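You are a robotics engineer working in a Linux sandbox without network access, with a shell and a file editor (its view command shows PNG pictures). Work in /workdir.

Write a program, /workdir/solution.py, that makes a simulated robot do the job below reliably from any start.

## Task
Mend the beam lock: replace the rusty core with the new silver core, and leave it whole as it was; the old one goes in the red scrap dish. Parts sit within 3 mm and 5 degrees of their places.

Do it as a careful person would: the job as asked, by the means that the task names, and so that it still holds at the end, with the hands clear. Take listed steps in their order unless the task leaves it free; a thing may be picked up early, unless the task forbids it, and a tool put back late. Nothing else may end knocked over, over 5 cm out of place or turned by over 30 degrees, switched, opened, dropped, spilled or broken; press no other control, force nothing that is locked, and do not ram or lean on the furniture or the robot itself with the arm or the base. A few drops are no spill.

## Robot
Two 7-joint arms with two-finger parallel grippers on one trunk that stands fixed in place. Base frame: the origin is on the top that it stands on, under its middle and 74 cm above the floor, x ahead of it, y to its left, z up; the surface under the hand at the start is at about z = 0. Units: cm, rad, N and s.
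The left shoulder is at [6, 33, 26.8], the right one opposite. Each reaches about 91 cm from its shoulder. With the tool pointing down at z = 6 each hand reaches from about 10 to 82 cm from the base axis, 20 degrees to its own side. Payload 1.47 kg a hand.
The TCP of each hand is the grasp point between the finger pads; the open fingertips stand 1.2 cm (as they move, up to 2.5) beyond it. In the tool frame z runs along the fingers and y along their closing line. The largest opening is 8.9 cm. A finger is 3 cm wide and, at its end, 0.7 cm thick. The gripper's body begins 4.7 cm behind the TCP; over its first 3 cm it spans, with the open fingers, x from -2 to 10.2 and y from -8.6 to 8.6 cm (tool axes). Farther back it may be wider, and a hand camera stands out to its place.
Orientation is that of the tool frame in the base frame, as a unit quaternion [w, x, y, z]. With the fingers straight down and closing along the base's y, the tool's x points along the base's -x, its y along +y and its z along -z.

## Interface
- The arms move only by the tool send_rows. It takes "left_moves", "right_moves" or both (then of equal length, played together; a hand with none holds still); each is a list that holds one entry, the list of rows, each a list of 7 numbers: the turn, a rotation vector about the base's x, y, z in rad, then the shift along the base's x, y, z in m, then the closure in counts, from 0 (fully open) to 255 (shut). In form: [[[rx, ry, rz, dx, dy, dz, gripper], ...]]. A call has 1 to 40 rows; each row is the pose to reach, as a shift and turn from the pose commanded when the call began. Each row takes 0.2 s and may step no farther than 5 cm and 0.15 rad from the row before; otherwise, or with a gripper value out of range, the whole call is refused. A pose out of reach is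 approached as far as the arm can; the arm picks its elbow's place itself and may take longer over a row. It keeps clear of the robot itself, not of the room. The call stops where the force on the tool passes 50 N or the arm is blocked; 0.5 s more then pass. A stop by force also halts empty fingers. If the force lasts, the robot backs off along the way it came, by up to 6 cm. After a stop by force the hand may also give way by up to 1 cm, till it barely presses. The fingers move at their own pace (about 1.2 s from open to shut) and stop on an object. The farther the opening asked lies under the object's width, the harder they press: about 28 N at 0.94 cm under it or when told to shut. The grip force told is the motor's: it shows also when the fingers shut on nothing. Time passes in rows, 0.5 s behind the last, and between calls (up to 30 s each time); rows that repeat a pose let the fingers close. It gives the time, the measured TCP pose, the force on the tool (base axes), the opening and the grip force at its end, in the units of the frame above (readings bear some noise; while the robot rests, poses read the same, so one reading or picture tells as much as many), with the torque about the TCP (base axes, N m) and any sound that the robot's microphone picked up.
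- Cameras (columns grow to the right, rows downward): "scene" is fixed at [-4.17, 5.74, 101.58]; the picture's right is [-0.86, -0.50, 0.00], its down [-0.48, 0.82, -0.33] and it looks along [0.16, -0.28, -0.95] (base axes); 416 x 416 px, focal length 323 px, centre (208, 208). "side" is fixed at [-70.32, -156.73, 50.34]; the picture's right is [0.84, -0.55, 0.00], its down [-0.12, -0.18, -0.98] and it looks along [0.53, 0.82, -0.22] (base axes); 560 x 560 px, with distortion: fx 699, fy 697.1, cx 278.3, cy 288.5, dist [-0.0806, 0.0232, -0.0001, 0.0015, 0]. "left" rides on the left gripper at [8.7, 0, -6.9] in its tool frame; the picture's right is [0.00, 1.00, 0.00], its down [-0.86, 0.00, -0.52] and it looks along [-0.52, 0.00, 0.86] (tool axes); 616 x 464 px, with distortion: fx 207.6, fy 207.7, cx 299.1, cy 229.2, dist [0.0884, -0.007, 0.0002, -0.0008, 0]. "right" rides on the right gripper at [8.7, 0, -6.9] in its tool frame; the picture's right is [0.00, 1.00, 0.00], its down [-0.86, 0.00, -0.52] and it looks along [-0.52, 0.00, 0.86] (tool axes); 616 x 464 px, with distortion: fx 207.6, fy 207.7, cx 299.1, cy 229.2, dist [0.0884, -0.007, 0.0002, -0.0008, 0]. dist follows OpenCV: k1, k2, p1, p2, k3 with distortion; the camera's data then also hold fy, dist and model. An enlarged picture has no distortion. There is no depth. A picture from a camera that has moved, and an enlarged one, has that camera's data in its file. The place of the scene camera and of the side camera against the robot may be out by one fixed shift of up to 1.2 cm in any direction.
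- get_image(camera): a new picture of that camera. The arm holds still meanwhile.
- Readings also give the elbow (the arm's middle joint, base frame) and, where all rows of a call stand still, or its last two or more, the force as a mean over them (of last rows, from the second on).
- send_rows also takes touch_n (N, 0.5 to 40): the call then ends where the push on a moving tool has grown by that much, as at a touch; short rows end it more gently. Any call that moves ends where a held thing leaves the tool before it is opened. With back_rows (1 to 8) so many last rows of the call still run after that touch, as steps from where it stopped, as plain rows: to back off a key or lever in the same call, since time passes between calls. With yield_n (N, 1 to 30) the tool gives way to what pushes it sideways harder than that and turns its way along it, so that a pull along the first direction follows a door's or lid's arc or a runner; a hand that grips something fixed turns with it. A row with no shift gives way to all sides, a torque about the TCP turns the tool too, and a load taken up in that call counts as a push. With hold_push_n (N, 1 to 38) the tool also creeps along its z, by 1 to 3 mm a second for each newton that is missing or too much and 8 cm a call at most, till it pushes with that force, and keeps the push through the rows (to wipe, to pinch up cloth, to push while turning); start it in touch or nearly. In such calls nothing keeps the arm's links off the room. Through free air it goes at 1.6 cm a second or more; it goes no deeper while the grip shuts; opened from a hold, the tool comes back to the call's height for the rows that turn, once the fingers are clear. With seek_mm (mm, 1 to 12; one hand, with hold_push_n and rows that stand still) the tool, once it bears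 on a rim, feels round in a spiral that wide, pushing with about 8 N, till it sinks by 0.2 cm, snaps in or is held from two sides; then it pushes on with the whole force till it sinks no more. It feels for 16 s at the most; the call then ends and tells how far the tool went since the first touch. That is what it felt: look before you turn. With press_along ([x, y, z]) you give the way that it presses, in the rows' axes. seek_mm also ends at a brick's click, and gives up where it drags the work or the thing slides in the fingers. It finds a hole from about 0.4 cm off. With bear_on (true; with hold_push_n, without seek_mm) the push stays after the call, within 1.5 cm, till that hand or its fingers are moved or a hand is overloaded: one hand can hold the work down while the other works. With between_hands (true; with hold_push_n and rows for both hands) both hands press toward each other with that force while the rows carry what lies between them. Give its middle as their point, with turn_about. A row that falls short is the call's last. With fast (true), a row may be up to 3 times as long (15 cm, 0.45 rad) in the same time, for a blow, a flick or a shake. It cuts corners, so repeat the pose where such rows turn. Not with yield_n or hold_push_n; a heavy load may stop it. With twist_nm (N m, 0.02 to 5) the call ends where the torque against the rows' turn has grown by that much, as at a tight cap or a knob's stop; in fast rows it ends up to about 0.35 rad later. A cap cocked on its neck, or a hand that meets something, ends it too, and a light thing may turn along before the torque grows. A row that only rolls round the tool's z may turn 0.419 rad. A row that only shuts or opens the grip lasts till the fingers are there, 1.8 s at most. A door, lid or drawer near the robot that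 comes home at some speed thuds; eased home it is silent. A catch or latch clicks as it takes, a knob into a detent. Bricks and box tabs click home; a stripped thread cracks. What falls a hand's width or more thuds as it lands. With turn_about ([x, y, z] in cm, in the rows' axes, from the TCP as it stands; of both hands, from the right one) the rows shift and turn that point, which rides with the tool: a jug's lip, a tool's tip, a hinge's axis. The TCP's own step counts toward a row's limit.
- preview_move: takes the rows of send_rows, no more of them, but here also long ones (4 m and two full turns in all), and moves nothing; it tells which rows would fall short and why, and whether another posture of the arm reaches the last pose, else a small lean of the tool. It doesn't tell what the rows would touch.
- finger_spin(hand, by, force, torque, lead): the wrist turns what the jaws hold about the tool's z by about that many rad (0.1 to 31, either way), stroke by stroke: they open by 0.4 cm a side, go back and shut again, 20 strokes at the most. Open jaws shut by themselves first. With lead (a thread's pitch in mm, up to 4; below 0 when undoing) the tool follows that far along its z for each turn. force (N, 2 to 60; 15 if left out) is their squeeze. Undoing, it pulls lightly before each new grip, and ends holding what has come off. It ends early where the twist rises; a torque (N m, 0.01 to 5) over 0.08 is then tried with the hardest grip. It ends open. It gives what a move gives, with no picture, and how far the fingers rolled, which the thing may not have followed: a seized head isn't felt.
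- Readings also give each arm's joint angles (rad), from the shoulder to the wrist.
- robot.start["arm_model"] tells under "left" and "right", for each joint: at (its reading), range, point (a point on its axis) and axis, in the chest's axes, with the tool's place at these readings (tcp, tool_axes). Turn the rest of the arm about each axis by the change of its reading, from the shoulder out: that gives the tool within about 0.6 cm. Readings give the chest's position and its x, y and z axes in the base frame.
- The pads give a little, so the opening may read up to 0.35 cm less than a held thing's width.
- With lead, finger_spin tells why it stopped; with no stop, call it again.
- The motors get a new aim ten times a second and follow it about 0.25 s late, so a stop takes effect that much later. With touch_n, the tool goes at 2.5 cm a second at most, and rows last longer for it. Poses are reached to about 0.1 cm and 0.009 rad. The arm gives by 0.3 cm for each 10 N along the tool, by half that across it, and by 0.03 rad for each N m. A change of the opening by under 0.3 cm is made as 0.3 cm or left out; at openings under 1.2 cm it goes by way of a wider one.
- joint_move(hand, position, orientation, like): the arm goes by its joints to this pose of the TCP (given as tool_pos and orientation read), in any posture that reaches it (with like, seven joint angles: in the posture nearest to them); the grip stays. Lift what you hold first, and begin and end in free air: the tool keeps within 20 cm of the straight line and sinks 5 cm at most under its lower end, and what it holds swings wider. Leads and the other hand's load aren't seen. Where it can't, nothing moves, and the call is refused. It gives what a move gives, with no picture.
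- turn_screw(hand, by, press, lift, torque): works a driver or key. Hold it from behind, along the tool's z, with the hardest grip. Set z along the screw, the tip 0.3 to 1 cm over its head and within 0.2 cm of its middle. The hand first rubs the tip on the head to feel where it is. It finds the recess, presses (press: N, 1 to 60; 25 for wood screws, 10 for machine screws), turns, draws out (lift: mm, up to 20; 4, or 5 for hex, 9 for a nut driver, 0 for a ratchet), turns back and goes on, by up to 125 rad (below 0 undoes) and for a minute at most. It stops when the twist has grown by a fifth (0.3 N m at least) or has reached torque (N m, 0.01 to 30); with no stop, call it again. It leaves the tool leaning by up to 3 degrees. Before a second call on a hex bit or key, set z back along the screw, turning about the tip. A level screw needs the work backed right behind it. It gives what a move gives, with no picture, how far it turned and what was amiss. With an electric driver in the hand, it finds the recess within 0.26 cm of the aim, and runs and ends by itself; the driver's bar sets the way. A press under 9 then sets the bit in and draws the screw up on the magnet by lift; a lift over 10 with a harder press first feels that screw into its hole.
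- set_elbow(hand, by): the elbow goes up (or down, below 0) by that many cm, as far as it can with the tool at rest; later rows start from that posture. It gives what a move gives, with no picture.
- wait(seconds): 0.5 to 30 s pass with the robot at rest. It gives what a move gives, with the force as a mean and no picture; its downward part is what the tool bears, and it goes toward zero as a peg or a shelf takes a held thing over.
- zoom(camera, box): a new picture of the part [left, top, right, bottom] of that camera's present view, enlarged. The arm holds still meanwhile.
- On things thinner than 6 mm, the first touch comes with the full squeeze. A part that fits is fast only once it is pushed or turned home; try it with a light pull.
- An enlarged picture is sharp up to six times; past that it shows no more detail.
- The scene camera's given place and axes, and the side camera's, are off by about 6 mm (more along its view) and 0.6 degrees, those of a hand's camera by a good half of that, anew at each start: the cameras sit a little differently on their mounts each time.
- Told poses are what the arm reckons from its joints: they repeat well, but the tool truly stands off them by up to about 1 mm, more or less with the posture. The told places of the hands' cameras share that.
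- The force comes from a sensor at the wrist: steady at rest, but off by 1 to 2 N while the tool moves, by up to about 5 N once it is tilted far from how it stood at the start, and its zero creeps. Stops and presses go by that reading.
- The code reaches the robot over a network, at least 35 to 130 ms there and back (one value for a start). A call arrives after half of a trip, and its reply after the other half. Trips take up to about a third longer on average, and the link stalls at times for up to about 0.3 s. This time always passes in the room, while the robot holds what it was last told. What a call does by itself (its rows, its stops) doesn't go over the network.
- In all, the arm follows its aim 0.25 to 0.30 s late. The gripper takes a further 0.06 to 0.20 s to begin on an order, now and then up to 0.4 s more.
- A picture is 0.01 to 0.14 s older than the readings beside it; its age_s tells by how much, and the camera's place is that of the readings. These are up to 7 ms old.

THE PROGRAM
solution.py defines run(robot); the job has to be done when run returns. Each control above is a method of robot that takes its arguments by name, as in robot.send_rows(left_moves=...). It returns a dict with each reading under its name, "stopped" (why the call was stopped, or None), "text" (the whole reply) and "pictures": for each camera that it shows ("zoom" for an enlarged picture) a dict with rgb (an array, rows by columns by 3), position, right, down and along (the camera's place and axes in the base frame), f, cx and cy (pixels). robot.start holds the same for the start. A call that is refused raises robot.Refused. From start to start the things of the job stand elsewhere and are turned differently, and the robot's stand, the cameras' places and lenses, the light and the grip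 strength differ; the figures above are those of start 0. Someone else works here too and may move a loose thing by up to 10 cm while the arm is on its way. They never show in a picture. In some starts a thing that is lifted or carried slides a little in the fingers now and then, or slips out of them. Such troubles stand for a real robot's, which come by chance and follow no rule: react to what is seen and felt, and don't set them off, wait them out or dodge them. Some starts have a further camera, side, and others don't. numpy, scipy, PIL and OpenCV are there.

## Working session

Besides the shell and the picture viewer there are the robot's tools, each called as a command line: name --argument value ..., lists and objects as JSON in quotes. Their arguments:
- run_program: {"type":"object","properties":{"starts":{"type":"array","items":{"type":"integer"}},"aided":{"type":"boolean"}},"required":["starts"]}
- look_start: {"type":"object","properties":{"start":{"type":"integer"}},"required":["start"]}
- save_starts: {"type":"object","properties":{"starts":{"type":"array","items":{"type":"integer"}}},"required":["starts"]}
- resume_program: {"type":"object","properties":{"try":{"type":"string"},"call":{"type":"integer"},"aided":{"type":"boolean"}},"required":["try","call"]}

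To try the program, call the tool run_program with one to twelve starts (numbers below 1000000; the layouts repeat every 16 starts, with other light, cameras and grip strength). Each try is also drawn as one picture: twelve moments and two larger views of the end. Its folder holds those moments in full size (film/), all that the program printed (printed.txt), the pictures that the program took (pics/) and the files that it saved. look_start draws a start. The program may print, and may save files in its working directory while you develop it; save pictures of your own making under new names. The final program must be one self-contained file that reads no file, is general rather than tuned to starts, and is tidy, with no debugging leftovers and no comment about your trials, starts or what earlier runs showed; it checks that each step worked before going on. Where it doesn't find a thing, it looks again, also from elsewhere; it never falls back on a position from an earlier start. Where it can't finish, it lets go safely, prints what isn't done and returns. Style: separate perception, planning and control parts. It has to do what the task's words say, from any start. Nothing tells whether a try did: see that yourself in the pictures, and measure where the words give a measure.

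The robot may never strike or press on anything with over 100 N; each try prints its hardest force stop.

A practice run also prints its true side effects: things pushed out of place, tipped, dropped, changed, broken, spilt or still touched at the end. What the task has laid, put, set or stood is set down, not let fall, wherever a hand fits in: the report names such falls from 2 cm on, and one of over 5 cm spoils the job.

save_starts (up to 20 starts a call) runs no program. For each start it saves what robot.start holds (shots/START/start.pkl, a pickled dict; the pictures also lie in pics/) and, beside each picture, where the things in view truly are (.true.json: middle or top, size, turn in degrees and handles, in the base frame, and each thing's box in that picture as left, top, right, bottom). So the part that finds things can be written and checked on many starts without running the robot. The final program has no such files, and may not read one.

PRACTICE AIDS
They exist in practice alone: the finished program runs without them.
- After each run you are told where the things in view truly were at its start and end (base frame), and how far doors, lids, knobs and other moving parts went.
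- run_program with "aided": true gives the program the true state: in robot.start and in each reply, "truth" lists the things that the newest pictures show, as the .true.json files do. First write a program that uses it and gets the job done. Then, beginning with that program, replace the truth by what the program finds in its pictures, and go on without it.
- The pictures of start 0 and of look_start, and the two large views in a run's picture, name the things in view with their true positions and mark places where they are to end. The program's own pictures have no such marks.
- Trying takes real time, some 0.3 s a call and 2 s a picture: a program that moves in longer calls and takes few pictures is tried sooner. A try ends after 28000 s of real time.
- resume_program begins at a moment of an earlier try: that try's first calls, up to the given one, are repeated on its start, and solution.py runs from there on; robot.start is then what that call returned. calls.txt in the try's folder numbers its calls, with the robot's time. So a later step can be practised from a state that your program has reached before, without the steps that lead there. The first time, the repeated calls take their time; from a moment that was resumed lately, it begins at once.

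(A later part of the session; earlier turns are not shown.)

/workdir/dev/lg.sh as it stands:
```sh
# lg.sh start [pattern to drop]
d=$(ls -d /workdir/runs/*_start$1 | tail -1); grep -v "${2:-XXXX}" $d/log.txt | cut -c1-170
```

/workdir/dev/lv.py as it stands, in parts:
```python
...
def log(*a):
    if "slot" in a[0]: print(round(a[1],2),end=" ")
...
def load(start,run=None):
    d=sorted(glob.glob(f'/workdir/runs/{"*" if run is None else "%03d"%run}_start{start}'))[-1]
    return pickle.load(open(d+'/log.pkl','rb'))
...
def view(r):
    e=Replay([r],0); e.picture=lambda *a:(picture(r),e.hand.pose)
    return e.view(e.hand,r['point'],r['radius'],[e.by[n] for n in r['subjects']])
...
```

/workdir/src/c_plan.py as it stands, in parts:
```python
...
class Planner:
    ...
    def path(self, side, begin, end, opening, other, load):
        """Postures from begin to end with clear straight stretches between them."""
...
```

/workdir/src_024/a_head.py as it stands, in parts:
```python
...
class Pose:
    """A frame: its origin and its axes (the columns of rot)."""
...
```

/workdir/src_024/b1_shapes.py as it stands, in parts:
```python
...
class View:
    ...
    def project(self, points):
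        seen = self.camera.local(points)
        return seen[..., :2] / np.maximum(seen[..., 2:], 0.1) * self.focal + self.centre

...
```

```bash
cd /workdir; grep -h 'BEAM' runs/026*/log.txt | awk '{printf "%s:%s ",$2,$3}'; echo; grep 'RESULT\|DROP\|TROUBLE' runs/026*/log.txt | cut -c5-230
```

```text
-5:4.58 -4:4.75 -3:4.9 -2:4.97 -1:5.03 0:5.02 1:5.02 2:5.0 3:4.91 4:4.8 5:4.66 -5:4.59 -4:4.75 -3:4.88 -2:4.96 -1:4.99 0:5.02 1:5.02 2:4.99 3:4.89 4:4.77 5:4.62 
/026_start194/log.txt:DROP key [21.    7.74 20.18]
/026_start194/log.txt:RESULT key base None err [-0.    0.11  0.02] tilt 90.36 90 z 0.3
/026_start194/log.txt:DROP ring pin [ 22.84 -21.1   17.84]
/026_start194/log.txt:RESULT ring pin base None err [-0.02 -0.01  0.01] tilt 98.15 97 z 5.4
/026_start194/log.txt:DROP plate [21.    8.28 17.57]
/026_start194/log.txt:RESULT plate base None err [ 0.04 -0.02 -0.02] tilt 11.88 11 z 1.8
/026_start194/log.txt:DROP rusty core [ 21.52 -27.72  18.29]
/026_start194/log.txt:RESULT rusty core base None err [ 0.03 -0.02 -0.11] tilt 1.16 1 z 6.7
/026_start194/log.txt:RESULT new core FAIL the new core left the fingers {'name': 'new silver core', 'centre': [20.5, 19.5, 0.9], 'size': [1.9, 1.9, 3.2], 'yaw': -9.0, 'tilt': 81, 'foot_top_z': [-0.6, 2.3]}
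/026_start197/log.txt:DROP key [21.   14.52 18.4 ]
/026_start197/log.txt:RESULT key base None err [ 9.55 41.53 -1.81] tilt 48.93 90 z 1.2
/026_start197/log.txt:DROP ring pin [23.38 12.45 19.91]
/026_start197/log.txt:RESULT ring pin base None err [-0.05  0.03 -0.05] tilt 96.84 96 z 5.4
/026_start197/log.txt:RESULT plate FAIL the left arm finds no way to [21. 38. 19.] {'name': 'retaining plate', 'centre': [20.7, 15.1, 14.2], 'size': [3.4, 8.4, 0.8], 'yaw': -97.0, 'tilt': 0, 'foot_top_z': [13.8, 14.5]}
/026_start197/log.txt:RESULT rusty core FAIL the fingers missed the rusty core {'name': 'rusty core', 'centre': [20.7, 15.1, 6.9], 'size': [1.9, 1.9, 3.2], 'yaw': -97.0, 'tilt': 0, 'foot_top_z': [5.3, 8.5]}
/026_start197/log.txt:RESULT new core FAIL the fingers missed the new core {'name': 'new silver core', 'centre': [24.1, 49.7, 0.8], 'size': [1.9, 1.9, 3.2], 'yaw': 11.0, 'tilt': 81, 'foot_top_z': [-0.5, 2.2]}
```

```bash
cd /workdir; grep -n -i 'stop' runs/026_start194/calls.txt | head; sh dev/lg.sh 194 'glided\|BEAM' | sed -n '/^touch/,$p' | cut -c1-170 | awk '!/discover/ || $0 ~ / 0\.[5-9][0-9]* err/' | head -70
```

```text
touch
   [12] locate r beam lock 0.78 err [0.01 0.04] yaw -0.3 tilt 0.0/0
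key
   by joints left None [ 2.33  0.37 -2.36  1.75  0.03  1.55 -2.93] [ 1.85  0.45 -0.66  1.69  0.31  1.1   2.68] 0.84
   [13] locate l beam lock 0.74 err [0.04 0.07] yaw -0.2 tilt 0.0/0
   closing [ 0.06 -0.    0.01] None
  pulled key left [ 0.6  0.  -1.1] 
   worth -1.0 0.82
   worth -1.0 0.82
   worth -1.0 0.82
   by joints left key [ 1.81  0.44 -0.61  1.7   0.28  1.09  2.7 ] [ 0.52 -0.67  0.46  2.64  0.31  1.13  2.35] 0.82
DROP key [21.    7.74 20.18]
   by joints left None [ 0.51 -0.7   0.41  2.5   0.28  1.31  2.33] [ 0.31 -0.73  0.47  2.23  0.31  1.59  2.25] 0.84
   [16] discover 0.78  l key 0.75 err [-0.    0.11  0.02] yaw -179.4 tilt 90.4/90
RESULT key base None err [-0.    0.11  0.02] tilt 90.36 90 z 0.3
ring pin
   by joints left None [ 0.31 -0.73  0.47  2.23  0.31  1.59  2.25] [ 1.47  0.41 -0.26  1.66  0.12  1.08  2.76] 0.82
   [17] locate l beam lock 0.74 err [0.05 0.08] yaw -0.2 tilt 0.0/0
   closing [0.01 0.01 0.02] None
  pulled ring pin left [ 0.2 -1.  -2.2] 
DROP ring pin [ 22.84 -21.1   17.84]
   [18] locate l beam lock 0.84 err [0.06 0.02] yaw -0.2 tilt 0.0/0
   [19] seat l ring pin 0.12 err [ 2.64 -5.05  3.57] yaw 81.8 tilt 0.7/97
   [21] discover 0.84  l ring pin 0.83 err [-0.1   0.13 -0.28] yaw -0.3 tilt 97.3/97
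   [21] discover 0.81  l ring pin 0.57 err [-0.12  2.45 -0.23] yaw 162.3 tilt 102.1/97
   [21] discover 0.75  l ring pin 0.56 err [-0.59  2.34 -0.21] yaw -174.5 tilt 96.1/97
   [22] resolve l ring pin 0.75 err [-0.02 -0.01  0.01] yaw -0.8 tilt 98.2/97
   [23] resolve l ring pin 0.75 err [-0.02 -0.01  0.01] yaw -0.8 tilt 98.2/97
RESULT ring pin base None err [-0.02 -0.01  0.01] tilt 98.15 97 z 5.4
plate
   [24] locate l beam lock 0.83 err [0.08 0.03] yaw -0.3 tilt 0.0/0
   closing [ 0.03  0.06 -0.07] None
  pulled plate left [-0.2  1.6 -0.8] pop
   worth -1.0 0.84
   worth -1.0 0.84
   worth -1.0 0.84
   by joints left plate [ 1.33  0.39 -0.04  1.72  0.02  1.03  1.29] [ 0.5  -0.66  0.5   2.71  0.34  1.05  0.75] 0.84
DROP plate [21.    8.28 17.57]
   by joints left None [ 0.49 -0.76  0.39  2.67  0.28  1.21  0.69] [ 0.38 -0.76  0.5   2.51  0.34  1.35  2.25] 0.84
   letters 0.57
   [26] discover 0.92  l plate 0.83 err [0.05 0.03 0.04] yaw 0.5 tilt 11.3/11
   letters 0.0
   [26] discover 0.92  l plate 0.73 err [0.05 0.03 0.05] yaw 0.6 tilt 168.7/11
   letters 0.0
   [26] discover 0.72  l plate 0.73 err [0.05 0.03 0.05] yaw 0.6 tilt 168.7/11
   letters 0.58
   [26] discover 0.72  l plate 0.84 err [0.05 0.03 0.05] yaw 0.5 tilt 11.3/11
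   letters 0.58
   [26] discover 0.64  l plate 0.84 err [0.05 0.03 0.05] yaw 0.5 tilt 11.4/11
   letters 0.0
   [26] discover 0.64  l plate 0.73 err [0.05 0.03 0.05] yaw 0.5 tilt 168.7/11
   worth 0.35 0.84
   worth 0.49 0.84
   [27] resolve l plate 0.81 err [ 0.04 -0.02 -0.02] yaw 0.6 tilt 11.9/11
   [28] resolve l plate 0.81 err [ 0.04 -0.02 -0.02] yaw 0.6 tilt 11.9/11
   letters 0.59
RESULT plate base None err [ 0.04 -0.02 -0.02] tilt 11.88 11 z 1.8
rusty core
   [29] locate l beam lock 0.8 err [ 0.05 -0.05] yaw -0.4 tilt 0.0/0
   closing [-0.01  0.06 -0.02] None
  pulled rusty core left [ 0.1  1.2 -0.4] pop
DROP rusty core [ 21.52 -27.72  18.29]
   [31] discover 0.95  l rusty core 0.78 err [ 0.04 -0.05 -0.02] yaw 75.7 tilt 1.0/1
   [32] resolve l rusty core 0.75 err [ 0.03 -0.02 -0.11] yaw 82.0 tilt 1.2/1
   [33] resolve l rusty core 0.75 err [ 0.03 -0.02 -0.11] yaw 82.0 tilt 1.2/1
RESULT rusty core base None err [ 0.03 -0.02 -0.11] tilt 1.16 1 z 6.7
new core
   by joints right None [ 2.29  0.39 -2.33  1.75  0.05  1.55 -0.99] [ 1.44  0.34 -0.14  2.04  0.07  0.77 -0.74] 0.84
   [34] locate r new core 0.71 err [-0.09  0.06  0.12] yaw 1.8 tilt 81.5/81
  pick right [-0.06  1.82  1.25] -1.0 1.9 Hold.BODY
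```

```bash
cd /workdir; sh dev/lg.sh 197 'glided\|BEAM' | sed -n '/^DROP key/,/^RESULT/p' | cut -c1-150 | awk '!/discover/ || $0 ~ / 0\.[4-9][0-9]* err/' | head -50
```

```text
DROP key [21.   14.52 18.4 ]
   [19] locate l beam lock 0.78 err [-0.03 -0.02] yaw -0.2 tilt 0.0/0
   [20] seat l key 0.24 err [14.94 10.78  7.52] yaw 5.2 tilt 0.5/90
   worth 0.59 0.83
   worth 0.56 0.83
   worth 0.52 0.83
   by joints left None [ 2.42 -0.24 -1.07  1.8  -0.21  1.46 -1.76] [-0.25 -1.05 -0.05  2.44 -0.04  1.75 -1.85] 0.83
   [27] discover 0.73  l key 0.41 err [14.94 42.25  1.3 ] yaw 87.0 tilt 89.3/90
   [27] discover 0.64  l key 0.47 err [14.79 42.18  1.29] yaw 97.7 tilt 86.7/90
   [28] discover 0.61  l key 0.4 err [ 8.33 47.98  1.19] yaw -96.3 tilt 87.0/90
   [28] discover 0.60 lean l key 0.41 err [ 8.35 48.85  0.53] yaw 128.2 tilt 89.4/90
   [27] discover 0.63 lean l key 0.46 err [14.59 41.96  0.25] yaw 102.9 tilt 55.3/90
   [28] discover 0.62 lean l key 0.45 err [ 8.36 47.69  0.29] yaw -104.3 tilt 60.9/90
   [29] resolve l key 0.52 err [14.24 42.66 -1.05] yaw 96.6 tilt 61.4/90
   [30] resolve l key 0.52 err [14.24 42.66 -1.05] yaw 96.6 tilt 61.4/90
   [31] resolve l key 0.45 err [ 7.82 49.41 -0.78] yaw -81.5 tilt 100.2/90
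   [32] resolve l key 0.45 err [ 7.82 49.41 -0.78] yaw -81.5 tilt 100.2/90
   [38] discover 0.71  l key 0.48 err [14.99 43.08  1.29] yaw 99.3 tilt 90.7/90
   [39] discover 0.63  l key 0.4 err [ 8.92 49.79  1.14] yaw 134.2 tilt 80.8/90
   [40] discover 0.57  l key 0.41 err [ 8.81 42.61  1.45] yaw -159.8 tilt 92.3/90
   [40] discover 0.57 lean l key 0.4 err [ 8.54 42.72  0.58] yaw -170.8 tilt 90.8/90
   [40] discover 0.63 lean l key 0.48 err [10.2  41.85  1.21] yaw -79.9 tilt 58.0/90
   [40] discover 0.61 lean l key 0.47 err [ 9.55 42.83  1.21] yaw -160.8 tilt 56.8/90
   [39] discover 0.59 lean l key 0.4 err [ 8.96 49.06  1.18] yaw -163.9 tilt 59.0/90
   worth 0.45 0.7
   worth 0.41 0.7
   worth 0.36 0.7
   by joints left None [ 1.74  1.35 -2.72  3.01  0.41  1.47 -1.35] [ 1.85  1.31 -2.81  3.01  0.32  1.43  0.25] 0.7
   [41] resolve l key 0.61 err [ 9.55 41.53 -1.81] yaw -72.1 tilt 48.9/90
   [42] resolve l key 0.61 err [ 9.55 41.53 -1.81] yaw -72.1 tilt 48.9/90
RESULT key base None err [ 9.55 41.53 -1.81] tilt 48.93 90 z 1.2
```

```bash
cd /workdir; tail -8 runs/026_start194/log.txt | cut -c1-200; tail -12 runs/026_start194/calls.txt | cut -c1-260; cd dev; python lv.py 194: 34 22 27 197: 41 42 38n
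```

```text
left_tool_pos: [47.15, 30.44, 42.81]
left_orientation: [-0.055, 0.739, 0.662, 0.115]
left_force: [0.0, -0.1, -0.4]
left_moment: [0.02, 0.04, 0.0]
left_grip_width: 7.49
left_grip_force: 0.1
le
RESULT new core FAIL the new core left the fingers {'name': 'new silver core', 'centre': [20.5, 19.5, 0.9], 'size': [1.9, 1.9, 3.2], 'yaw': -9.0, 'tilt': 81, 'foot_top_z': [-0.6, 2.3]}
246 364.2 s joint_move
247 366.7 s joint_move
248 367.8 s joint_move
249 369.5 s joint_move
250 371.1 s joint_move
251 371.1 s preview_move
252 372.2 s send_rows
253 372.3 s zoom
254 373.8 s send_rows
255 376.1 s send_rows
256 377.9 s send_rows
257 379.8 s send_rows
```

View /workdir/dev/m.png

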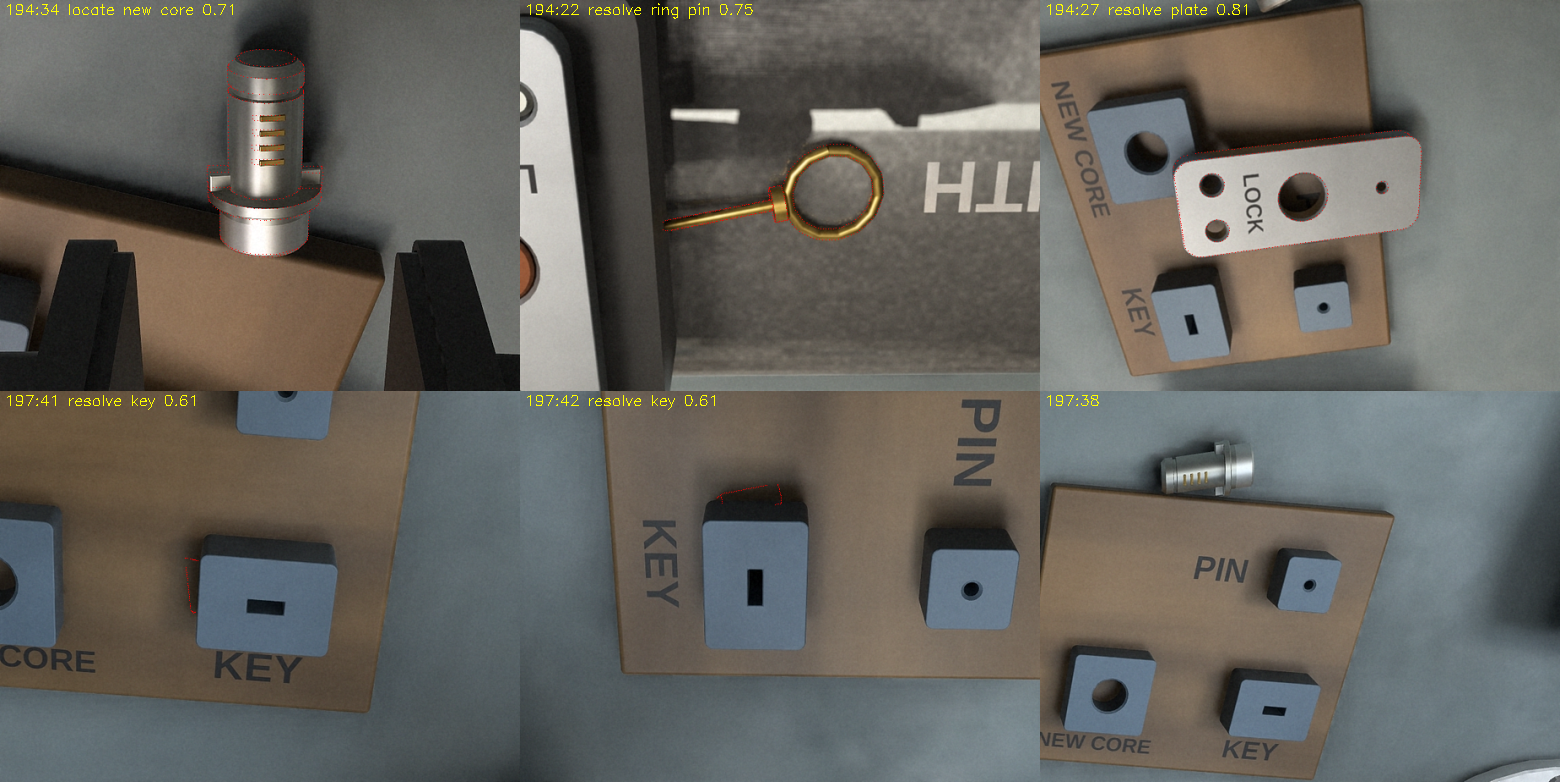

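```bash
cd /workdir; tail -14 runs/026_start194/log.txt | head -6 | cut -c1-200; cd dev; cat > z2.py <<'E'
from lv import *
import os
for d in sorted(glob.glob('/workdir/runs/02[0-6]_start*'))+sorted(glob.glob('/workdir/runs/019_start*')):
    if not os.path.exists(d+'/log.pkl'): continue
    L=pickle.load(open(d+'/log.pkl','rb')); out=[]; blk=[]
    for r in L:
        for n in r['notes']:
            if n['pose'] is None or n['support']<0.6: continue
            p=Pose(*n['pose'])
            if n['name']=='beam lock' and 'key' in n['fitted']: pt=p([[0,0,11.2]])
            elif n['name']=='key' and 'hold' not in n['tag'] and n['support']>0.62: pt=p([[0,0,4.1]])
            elif n['name']=='stand': pt=p([[-3.2,-3.2,2.1]])
            else: continue
            v=view(r); px=v.project(pt)[0].astype(int)
            if not(3<px[0]<612 and 3<px[1]<460): continue
            c=v.rgb[px[1]-1:px[1]+2,px[0]-1:px[0]+2].reshape(-1,3).mean(0)+4
            (blk if n['name']=='stand' else out).append((c[2]/c[0],c[2]/c[1])); break
    if out and blk: print(d[-12:],'key b/r',np.percentile(out,[0,50],axis=0)[:,0],'b/g',np.percentile(out,[0,50],axis=0)[:,1],'block',np.max(blk,0))
E
python z2.py
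```

```text
new core
   by joints right None [ 2.29  0.39 -2.33  1.75  0.05  1.55 -0.99] [ 1.44  0.34 -0.14  2.04  0.07  0.77 -0.74] 0.84
   [34] locate r new core 0.71 err [-0.09  0.06  0.12] yaw 1.8 tilt 81.5/81
  pick right [-0.06  1.82  1.25] -1.0 1.9 Hold.BODY
   closing [ 0.01 -0.03  0.  ] None
   rows t: 379.8
s/021_start2 key b/r [1.76 1.87] b/g [1.43 1.47] block [1.32 1.11]
s/022_start3 key b/r [1.56 1.84] b/g [1.35 1.43] block [1.2  1.06]
s/022_start6 key b/r [1.9  2.21] b/g [1.52 1.59] block [1.41 1.17]
s/023_start1 key b/r [2.01 2.1 ] b/g [1.5  1.56] block [1.51 1.16]
s/023_start3 key b/r [1.54 1.86] b/g [1.33 1.46] block [1.22 1.07]
024_start176 key b/r [1.63 1.9 ] b/g [1.4  1.52] block [1.37 1.16]
024_start180 key b/r [1.73 2.18] b/g [1.42 1.57] block [1.18 1.06]
024_start189 key b/r [2.17 2.86] b/g [1.62 1.74] block [1.39 1.16]
024_start191 key b/r [1.86 3.38] b/g [1.51 1.85] block [1.31 1.14]
026_start194 key b/r [1.6 2.2] b/g [1.38 1.6 ] block [1.25 1.11]
026_start197 key b/r [2.11 2.86] b/g [1.59 1.74] block [1.43 1.17]
```

```bash
cd /workdir; ls; wc -l src/*; cat dev/build.sh; cat src/a_head.py src/b1_shapes.py
```

```text
dev
log.txt
pics
runs
shots
solution.py
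src
src_024
start0
    89 src/a_head.py
   254 src/b1_shapes.py
   115 src/b2_models.py
   411 src/b3_scene.py
   466 src/c_plan.py
   265 src/d_control.py
   425 src/e_job.py
  2025 total
cd /workdir; cat src/a_head.py src/b1_shapes.py src/b2_models.py src/b3_scene.py src/c_plan.py src/d_control.py src/e_job.py dev/hook.py $@ > solution.py; python -m pyflakes solution.py 2>/dev/null; python -c "import solution"
"""Replaces the rusty core of the beam lock with the new silver one.

Parts: geometry, perception, planning, control, and the job that joins them.
Lengths are in cm, angles in rad unless a name says degrees, forces in N.
"""
import contextlib
import enum
import functools
import itertools
from dataclasses import dataclass

import cv2
import numpy as np
from scipy.spatial import ConvexHull
from scipy.spatial.distance import cdist
from scipy.spatial.transform import Rotation

# =============================================================================
# Geometry
# =============================================================================

X, Y, UP = np.eye(3)
DOWN = np.diag([-1.0, 1.0, -1.0])       # the tool with its fingers straight down
SIDES = ("left", "right")
FULL_OPENING = 8.88


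class Failure(Exception):
    """A step that could not be done."""


def other_side(side):
    return SIDES[1 - SIDES.index(side)]


def unit(v):
    return np.asarray(v, float) / np.linalg.norm(v, axis=-1, keepdims=True)


def spin(axis, angle):
    """Rotation matrices about one axis, for one angle or for many."""
    return Rotation.from_rotvec(np.multiply.outer(angle, axis)).as_matrix()


def rotvec(rot):
    return Rotation.from_matrix(rot).as_rotvec()


class Pose:
    """A frame: its origin and its axes (the columns of rot)."""

    def __init__(self, pos=(0, 0, 0), rot=np.eye(3)):
        self.pos, self.rot = np.array(pos, float), np.array(rot, float)

    @staticmethod
    def level(x, y, z, yaw):
        return Pose([x, y, z], spin(UP, yaw))

    @property
    def yaw(self):
        return np.arctan2(self.rot[1, 0], self.rot[0, 0])

    def __call__(self, points):
        return np.asarray(points, float) @ self.rot.T + self.pos

    def __matmul__(self, other):
        return Pose(self(other.pos), self.rot @ other.rot)

    def inverse(self):
        return Pose(-self.pos @ self.rot, self.rot.T)

    def local(self, points):
        return (np.asarray(points, float) - self.pos) @ self.rot

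    def shifted(self, by):
        return Pose(self.pos + by, self.rot)

    def turned(self, axis, angle):
        """This frame, turned about one of its own axes."""
        return Pose(self.pos, self.rot @ spin(axis, angle))

    def gap(self, other):
        """Distance and angle to another frame."""
        return np.linalg.norm(self.pos - other.pos), np.linalg.norm(rotvec(self.rot.T @ other.rot))


def fingertip(opening):
    """How far the fingertips stand beyond the TCP at an opening."""
    return np.sqrt(5.5 ** 2 - (opening / 2 - 0.8935) ** 2) - 2.969


# =============================================================================
# Perception: shapes and their edges in a picture
# =============================================================================

def circle(radius, z, x=0.0, y=0.0):
    angles = np.arange(24) * np.pi / 12
    return np.c_[x + radius * np.cos(angles), y + radius * np.sin(angles), np.full(24, z)]


def oblong(half_x, half_y, corner, z, x=0.0, y=0.0):
    """A level rectangle with rounded corners."""
    quarter, step = np.divmod(np.arange(20), 5)
    angles = (quarter + step / 4) * np.pi / 2
    signs = np.array([[1, 1], [-1, 1], [-1, -1], [1, -1]])[quarter]
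    flat = signs * [half_x - corner, half_y - corner] + corner * np.c_[np.cos(angles), np.sin(angles)]
    return np.c_[flat + [x, y], np.full(20, z)]


def prism(top, bottom):
    """The solid under a level contour, down to a height."""
    return np.vstack([top, top * [1, 1, 0] + bottom * UP])


def cuboid(xs, ys, zs):
    return np.array(list(itertools.product(xs, ys, zs)), float)


@dataclass
class Shape:
    """Points along the edges of convex solids and along marks on them, and the solids' faces."""
    points: np.ndarray
    tangents: np.ndarray
    normals: np.ndarray     # of the two faces that meet at each point
    sharp: np.ndarray       # whether the edge shows also where it is no outline
    hulls: list

    @staticmethod
    def of(solids=(), rims=(), lines=(), spacing=0.1):
        """Solids are given by their corners, rims as level contours, lines as (from, to, one facing or two)."""
        edges, hulls = [(a, b, facings[0], facings[-1]) for a, b, *facings in lines], []
        for rim in rims:
            edges += [(a, b, UP, UP) for a, b in zip(rim, np.roll(rim, 1, 0))]
        for corners in solids:
            hull = ConvexHull(corners)
            hulls.append(np.unique(hull.equations.round(5), axis=0))
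            for face, k in itertools.product(range(len(hull.simplices)), range(3)):
                one, two = hull.equations[face, :3], hull.equations[hull.neighbors[face, k], :3]
                if face < hull.neighbors[face, k] and one @ two < 0.9999:
                    edges.append((*corners[np.delete(hull.simplices[face], k)], one, two))
        a, b, one, two = np.array(edges, float).swapaxes(0, 1)
        lengths = np.linalg.norm(b - a, axis=1)
        along = np.arange(spacing / 2, lengths.sum(), spacing)
        edge = np.searchsorted(np.cumsum(lengths), along)
        tangents = unit(b[edge] - a[edge])
        cosine = (one * two).sum(1)[edge]
        return Shape(b[edge] - tangents * (np.cumsum(lengths)[edge] - along)[:, None], tangents,
                     np.stack([one, two], 1)[edge], (cosine < 0.8) | (cosine > 0.9999), hulls)

    def at(self, pose):
        hulls = [np.c_[faces[:, :3] @ pose.rot.T, faces[:, 3] - faces[:, :3] @ (pose.pos @ pose.rot)]
                 for faces in self.hulls]
        return Shape(pose(self.points), self.tangents @ pose.rot.T, self.normals @ pose.rot.T, self.sharp, hulls)

    def __add__(self, other):
        return Shape(np.vstack([self.points, other.points]), np.vstack([self.tangents, other.tangents]),
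                     np.vstack([self.normals, other.normals]), np.r_[self.sharp, other.sharp],
                     self.hulls + other.hulls)


def hidden(points, eye, hulls):
    """Which points lie in or behind some convex solids, seen from an eye."""
    covered = np.zeros(len(points), bool)
    for faces in hulls:
        inside = -(points @ faces[:, :3].T + faces[:, 3] + 0.02)
        outward = (eye - points) @ faces[:, :3].T + 1e-9
        enters = np.where(outward < 0, inside / outward, 0).max(1, initial=0)
        covered |= enters < np.where(outward > 0, inside / outward, 1).min(1, initial=1)
    return covered


def heading(across, count):
    """Which of so many directions, over half a turn, each edge is square to."""
    return np.round(np.arctan2(across[:, 1], across[:, 0]) * count / np.pi).astype(int) % count


def balanced(evidence, across):
    """The mean evidence for some edges; the direction that is borne out worst counts for half."""
    weights = (across @ np.array([[1, 0.707, 0, -0.707], [0, 0.707, 1, 0.707]])) ** 8 + 1e-3
    return (evidence.mean(-1) + (evidence @ (weights / weights.sum(0)).astype(np.float32)).min(-1)) / 2


class View:
    """A picture without distortion, its camera's pose, and the solids that may block its sight."""

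    EDGE = 0.015    # a step in the log of the brightness, per pixel, that makes a clear edge

    def __init__(self, picture, camera, blockers=()):
        self.rgb, self.camera, self.blockers = picture["rgb"], camera, list(blockers)
        self.focal, self.centre = picture["f"], np.array([picture["cx"], picture["cy"]])
        self.size = np.array(self.rgb.shape[1::-1])
        self.levels = np.log(cv2.GaussianBlur(self.rgb.astype(np.float32), (0, 0), 0.9) + 18)

    def project(self, points):
        seen = self.camera.local(points)
        return seen[..., :2] / np.maximum(seen[..., 2:], 0.1) * self.focal + self.centre

    def scale(self, point):
        """Pixels to the cm at a point."""
        return self.focal / max(self.camera.local(point)[2], 1)

    def shows(self, points, blockers=None):
        pixels = self.project(points)
        inside = np.all((pixels > 3) & (pixels < self.size - 4), axis=1)
        inside[inside] = ~hidden(points[inside], self.camera.pos, self.blockers if blockers is None else blockers)
        return inside

    def around(self, layer, points, radius):
        """The mean of a layer of the picture within about a radius of each point."""
        column, row = np.clip(self.project(points).round().astype(int), 0, self.size - 1).T
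        width = 1 + int(2 * radius * self.scale(points.mean(0)))
        return cv2.blur(layer.astype(np.float32), (width, width))[row, column]

    def edges(self, shape, most, cell=2, sliding=False):
        """Points of a shape's edges that the picture should show, and their directions in the picture.

        Of the points that run the same way through a cell of pixels, one is kept."""
        facing = (shape.normals * (self.camera.pos - shape.points)[:, None]).sum(2) > 0
        keep = np.flatnonzero((facing[:, 0] != facing[:, 1]) | (shape.sharp & facing[:, 0]))
        keep = keep[::1 + len(keep) // (4 * most)]
        if sliding:
            keep = keep[~hidden(shape.points[keep], self.camera.pos, shape.hulls)]
        else:
            keep = keep[self.shows(shape.points[keep], shape.hulls + self.blockers)]
        points = shape.points[keep]
        pixels = self.project(points)
        across = unit((self.project(points + 1e-3 * shape.tangents[keep]) - pixels)[:, ::-1] * [1, -1] + 1e-12)
        keep = np.sort(np.unique(np.round(pixels / cell) @ [4, 1e5] + heading(across, 4), return_index=True)[1])
        keep = keep[np.linspace(0, len(keep) - 1, min(most, len(keep))).astype(int)]
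        return points[keep], across[keep]

    def clearness(self):
        """For eight directions: how clear an edge runs through each pixel."""
        dx, dy = (cv2.Sobel(self.levels, cv2.CV_32F, 1 - k, k, scale=1 / 8) for k in (0, 1))
        slopes = np.array([np.sqrt(((dx * np.cos(angle) + dy * np.sin(angle)) ** 2).mean(2))
                           for angle in np.arange(8, dtype=np.float32) * np.pi / 8])
        square = np.maximum(slopes - 1.5 * np.roll(slopes, 4, 0), 0) ** 2
        return square / (square + self.EDGE ** 2)

    def edge_maps(self, shrink):
        """For eight directions: how clear an edge lies near each pixel of the shrunk picture."""
        maps = []
        for clear in self.clearness:
            clear = cv2.dilate(clear, np.ones((1 + 2 * round(shrink / 2),) * 2))
            clear = cv2.resize(clear, None, fx=1 / shrink, fy=1 / shrink, interpolation=cv2.INTER_AREA)
            maps.append(np.pad((clear + cv2.dilate(clear, np.ones((3, 3)))) / 2, 1, constant_values=0.25))
        return np.array(maps)

    def nearest_edges(self, pixels, across, reach):
        """Looks square to each expected edge. Gives the offset of the likeliest one and its clearness."""
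        offsets = np.arange(-np.ceil(2 * reach) - 2, np.ceil(2 * reach) + 3)
        samples = (pixels[:, None, None] + offsets[:, None, None] * across[:, None, None]
                   + np.arange(-2, 3)[:, None] * (across[:, ::-1] * [1, -1])[:, None, None])
        samples = samples.reshape(len(pixels), -1, 2).astype(np.float32)
        profile = cv2.remap(self.levels, samples, None, cv2.INTER_LINEAR, borderMode=cv2.BORDER_REPLICATE)
        profile = profile.reshape(len(pixels), len(offsets), 5, 3).mean(2)
        slope = np.linalg.norm(profile[:, 2:] - profile[:, :-2], axis=2) / (2 * 3 ** 0.5)
        before, middle, after = slope[:, :-2], slope[:, 1:-1], slope[:, 2:]
        peaks = offsets[2:-2] + 0.5 * (before - after) / np.minimum(before - 2 * middle + after, -1e-9)
        clear = np.where((middle >= before) & (middle > after), middle ** 2 / (middle ** 2 + self.EDGE ** 2), 0)
        best = (clear * np.exp(-0.5 * (peaks / reach) ** 2)).argmax(1)
        rows = np.arange(len(pixels))
        return np.clip(peaks[rows, best], offsets[0], offsets[-1]), clear[rows, best]

    def support(self, shape):
        """The share of a shape's edges that the picture bears out."""
        points, across = self.edges(shape, 600)
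        if len(points) < 8:
            return 0.0
        miss, clear = self.nearest_edges(self.project(points), across, 1.5)
        return balanced(clear * np.exp(-0.5 * (miss / 1.5) ** 2), across)


def nudged(pose, pivot, change):
    """A pose after a shift and a turn, both given in a pivot's frame."""
    return pivot @ Pose(change[:3], Rotation.from_rotvec(change[3:]).as_matrix()) @ pivot.inverse() @ pose


def search(view, shape, guesses, shifts, step, count):
    """Slides some guesses of a shape's pose by many shifts. Gives the best few poses that differ."""
    middle = guesses[0](shape.points.mean(0)) + shifts.mean(0)
    shrink = max(1.05, 0.5 * step * view.scale(middle))
    maps = view.edge_maps(shrink)
    _, height, width = maps.shape
    # Shifts are taken in patches, within which the shape shows the same edges.
    patch = np.round((shifts - shifts.mean(0)) / (0.3 * np.linalg.norm(middle - view.camera.pos))) @ [1, 1e2, 1e4]
    found = []
    for guess, some in itertools.product(guesses, [shifts[patch == k] for k in np.unique(patch)]):
        points, across = view.edges(shape.at(guess.shifted(some.mean(0))), 150, 2 * shrink, np.ptp(shifts, axis=0).max() > 5)
        if len(points) < 12:
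            continue
        x, y, z = (view.camera.local(points - some.mean(0)).T[:, None].astype(np.float32)
                   + (some @ view.camera.rot).T[:, :, None].astype(np.float32))
        zoom, (left, top) = np.float32(view.focal / shrink) / np.maximum(z, 0.1), (view.centre + 0.5) / shrink + 1
        column = np.clip(x * zoom + np.float32(left), 0, width - 1).astype(np.int32)
        row = np.clip(y * zoom + np.float32(top), 0, height - 1).astype(np.int32)
        scores = balanced(maps.ravel()[(heading(across, 8) * height + row) * width + column], across)
        found.append((scores.max(), guess.shifted(some[scores.argmax()])))
    best, probes = [], shape.points[::1 + len(shape.points) // 200]
    for score, pose in sorted(found, key=lambda entry: -entry[0]):
        if len(best) < count and all(cdist(pose(probes), old(probes)).min(1).max() > 3 * step for old in best):
            best.append(pose)
            pose.score = score
    return best


def fit(sights, guess, pivot, doubts, reach, start=None):
    """Moves a pose until the edges of its shapes meet those in their views, given as (view, shape).

    Doubts tell how far the guess may be off along and about the pivot's axes; reach is how far the
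    start may be off, in cm. Gives the pose and its support."""
    doubts = np.array(doubts, float)
    off = pivot.inverse() @ (start or guess) @ guess.inverse() @ pivot
    change = np.r_[off.pos, rotvec(off.rot)]
    for share in (1, 0.7, 0.5, 0.35, 0.25, 0.15, 0.1, 0):
        pose, rows, misses, weights = nudged(guess, pivot, change), [], [], []
        for view, shape in sights:
            points, across = view.edges(shape.at(pose), 400)
            if len(points) < 8:
                continue
            pixels = view.project(points)
            width = max(share * reach * view.scale(points.mean(0)), 1.3)
            miss, clear = view.nearest_edges(pixels, across, width)
            moved = [view.project(nudged(guess, pivot, change + 1e-4 * axis)(pose.local(points))) for axis in np.eye(6)]
            rows.append(((np.array(moved) - pixels) * across).sum(2).T * doubts / 1e-4 / (0.5 * width))
            misses.append(miss / (0.5 * width))
            weights.append(clear * min(1, 50 / len(points)))
        if not rows:
            return guess, 0.0
        rows, misses, weights, stride = np.vstack(rows), np.concatenate(misses), np.concatenate(weights), np.zeros(6)
        for _ in range(4):
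            trusted = rows.T * weights / (1 + (misses - rows @ stride) ** 2 / 2)
            stride = np.linalg.solve(trusted @ rows + np.eye(6), trusted @ misses - change / (doubts + 1e-9))
        change = change + stride * doubts
    pose = nudged(guess, pivot, change)
    return pose, np.mean([view.support(shape.at(pose)) for view, shape in sights])


def grid(reach, step, axes=(X, Y)):
    """Shifts along two axes, out to a reach."""
    line = step * np.arange(-np.ceil(reach / step), np.ceil(reach / step) + 1)
    return np.array(list(itertools.product(line, line))) @ np.array(axes)
```

```bash
cd /workdir; cat src/b2_models.py
```

```text
# =============================================================================
# Perception: what the things look like
# =============================================================================

def slab(half_thickness, *profile):
    """The edges of a flat piece that stands in the x-z plane, from its half widths at some heights."""
    contour = np.array([[-x, 0, z] for x, z in profile[::-1]] + [[x, 0, z] for x, z in profile])
    normals, half = unit(np.cross(np.diff(contour, axis=0), Y)), half_thickness * Y
    return ([(a + s * half, b + s * half, s * Y, normal) for a, b, normal in zip(contour, contour[1:], normals) for s in (-1, 1)]
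            + [(a - half, a + half, one, two) for a, one, two in zip(contour[1:], normals, normals[1:]) if a[2] < 0.3])


def hoop(radius, wire, z):
    """A ring of wire that stands in the x-z plane."""
    around, over = (angles.ravel() for angles in np.meshgrid(np.arange(96) * np.pi / 48, np.arange(12) * np.pi / 6))

    def normal(around, over):
        return np.c_[np.cos(over) * np.cos(around), np.sin(over), np.cos(over) * np.sin(around)]

    points = radius * normal(around, 0 * over) + wire * normal(around, over) + z * UP
    along, across = (Shape(points, unit(np.cross(*pair)), np.stack(pair, 1), np.zeros(len(points), bool), [])
                     for pair in [(normal(around, over - 0.26), normal(around, over + 0.26)),
                                  (normal(around - 0.033, over + 0.01), normal(around + 0.033, over + 0.01))])
    return along + across


def turned_part(*profile):
    """A round solid about the z axis, from its radii at some heights."""
    return np.vstack([circle(radius, z) for radius, z in profile])


HOUSING = prism(oblong(2.8, 4.7, 0.7, 7.5), 4.7)
BEAM_SHAPE = Shape.of([prism(oblong(19.8, 5.45, 0.8, 3.6), 1.0), HOUSING], spacing=0.4)

HOUSING_SHAPE = Shape.of(
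    [HOUSING]
    + [prism(oblong(1.3, 1.4, 0.2, 7.7, y=y), 7.5) for y in (-2.8, 2.8)]
    + [np.vstack([prism(circle(0.3, 8.25, x, -3), 7.7), circle(0.2, 8.35, x, -3)]) for x in (-0.8, 0.8)],
    [circle(0.22, 7.7, y=2.8), circle(0.72, 7.5)])

PLATE_SHAPE = Shape.of(
    [prism(oblong(1.68, 4.18, 0.6, 0.78), 0)],
    [circle(0.86, 0.8), circle(0.22, 0.8, y=2.8), circle(0.4, 0.8, -0.8, -3), circle(0.4, 0.8, 0.8, -3)])
PLATE_SHAPE += Shape.of(
    rims=[circle(0.86, 0.0), circle(0.22, 0.0, y=2.8), circle(0.4, 0.0, -0.8, -3), circle(0.4, 0.0, 0.8, -3)]).at(Pose(rot=DOWN))

PLATE_LETTERS = grid(1, 0.1) * [1.1, 0.25, 0] + [0, -1.6, 0.8]      # where its upper side bears a word

CORE_BARREL = Shape.of(
    [turned_part((0.45, 0), (0.61, 0.15), (0.61, 0.41)), turned_part((0.61, 0.55), (0.61, 2.2)),
     turned_part((0.95, 2.2), (0.95, 2.4)), turned_part((0.755, 2.4), (0.755, 3.12), (0.68, 3.2))], spacing=0.06)

WAFER = np.array([[-0.21, 0.61, 0], [0.21, 0.61, 0], [0.21, 0.61, 0.09], [-0.21, 0.61, 0.09]])

CORE_SLOT = Shape.of(rims=[oblong(0.39, 0.121, 0.005, 3.2)], spacing=0.04)

CORE_SHAPE = CORE_BARREL + CORE_SLOT + Shape.of(
    [cuboid((0.55 * s, 0.95 * s), (-0.14, 0.14), (1.92, 2.2)) for s in (-1, 1)],
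    lines=[(*WAFER[[k - 1, k]] * [1, s, 1] + z * UP, s * Y)
           for s in (-1, 1) for z in (0.745, 0.995, 1.245, 1.495) for k in range(4)], spacing=0.06)

KEY_SHAPE = Shape.of(
    [np.vstack([cuboid((inset - x, x - inset), (-y, y), (4 - z + inset, 4 + z - inset))
                for x, z in ((0.68, 1.28), (1.18, 0.78)) for inset, y in ((0.0, 0.18), (0.03, 0.27), (0.1, 0.3))])],
    lines=slab(0.1, (0.12, 0.0), (0.35, 0.25), (0.26, 0.52), (0.34, 0.82), (0.25, 1.1), (0.31, 1.42), (0.25, 1.7),
               (0.35, 2.0), (0.35, 2.35), (0.65, 2.35), (0.65, 2.7)), spacing=0.04)

PIN_SHAFT = Shape.of([turned_part((0.06, 0.0), (0.11, 0.12), (0.11, 2.3)), turned_part((0.36, 2.3), (0.36, 2.55))],
                     spacing=0.03)
PIN_SHAPE = PIN_SHAFT + hoop(0.95, 0.115, 3.58)

# Seen from the plane of its ring, the pin shows only the ring's outer side.
PIN_EDGE_ON = PIN_SHAFT + Shape.of(
    [turned_part(*[(0.95 + 0.115 * np.cos(over), 0.115 * np.sin(over)) for over in np.arange(-3, 4) * np.pi / 6])],
    spacing=0.03).at(Pose([0, 0, 3.58], spin(X, np.pi / 2)))

STAND_BLOCKS = [(1.6, 1.2, 2.3, 3.4, -2.0), (1.0, 1.0, 2.3, 3.4, 3.0), (1.6, 1.6, 2.1, -3.2, -2.0)]

STAND_SHAPE = (
    Shape.of([prism(oblong(6.47, 5.47, 0.1, 0.87), 0)], spacing=0.3)
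    + Shape.of([prism(oblong(a, b, 0.2, top, x, y), 0.9) for a, b, top, x, y in STAND_BLOCKS],
               [oblong(0.45, 0.18, 0.01, 2.3, 3.4, -2), circle(0.25, 2.3, 3.4, 3), circle(0.7, 2.1, -3.2, -2)]))

DISH_SHAPE = Shape.of(rims=[oblong(6.42, 4.95, 1.0, 2.97)], spacing=0.2)

# The leaflet's sheet leans back from its lower edge. Its lower half is looked for, with the lines between its panels.
SHEET = Pose(rot=spin(X, -0.47))
LEAFLET_SHAPE = Shape.of(
    lines=[(SHEET([x, 0, 0.9]), SHEET([x, 0, 14.5]), SHEET(-Y)) for x in (-21.0, -10.0, 5.0, 21.0)]
    + [(SHEET([-20.0, 0, z]), SHEET([20.0, 0, z]), SHEET(-Y)) for z in (0.1, 14.5)], spacing=0.3)
LEAFLET_SHAPE.hulls += Shape.of([SHEET(cuboid((-21, 21), (0.1, 0.5), (0, 30)))]).hulls


def finger_lines(opening):
    """Edges of the two fingers that stand out against the background, in the tool frame."""
    tip, lines = fingertip(opening), []
    for s in (-1, 1):
        inner, outer = s * opening / 2, s * (opening / 2 + 0.694)
        lines += [([-1.437, inner, tip - 2.7], [-1.437, inner, tip - 0.5], X),
                  ([-1.1, inner, tip - 0.189], [1.1, inner, tip - 0.189], X),
                  ([1.62, outer, tip - 0.9], [1.62, outer, tip - 0.35], X),
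                  ([1.57, outer - s * 0.12, tip - 0.255], [1.57, outer - s * 0.38, tip - 0.255], X)]
    return Shape.of(lines=lines, spacing=0.05)


def gripper_shape(opening):
    """Solids that cover the gripper, in the tool frame."""
    half, tip, solids = opening / 2, fingertip(opening), [cuboid((-2.5, 3.2), (-5, 5), (-14, -4.2))]
    for s in (-1, 1):
        solids += [cuboid((-1.55, 1.7), (s * (half - 0.03), s * (half + 0.8)), (tip - 5.5, tip - 0.15)),
                   np.vstack([cuboid((-1.6, 1.7), (s * (half + 0.2), s * (half + 1.8)), [tip - 2.2]),
                              cuboid((-1.9, 1.9), (s * 1.0, s * (4.5 + 0.6 * half)), [-5])])]
    return Shape.of(solids, spacing=50)
```

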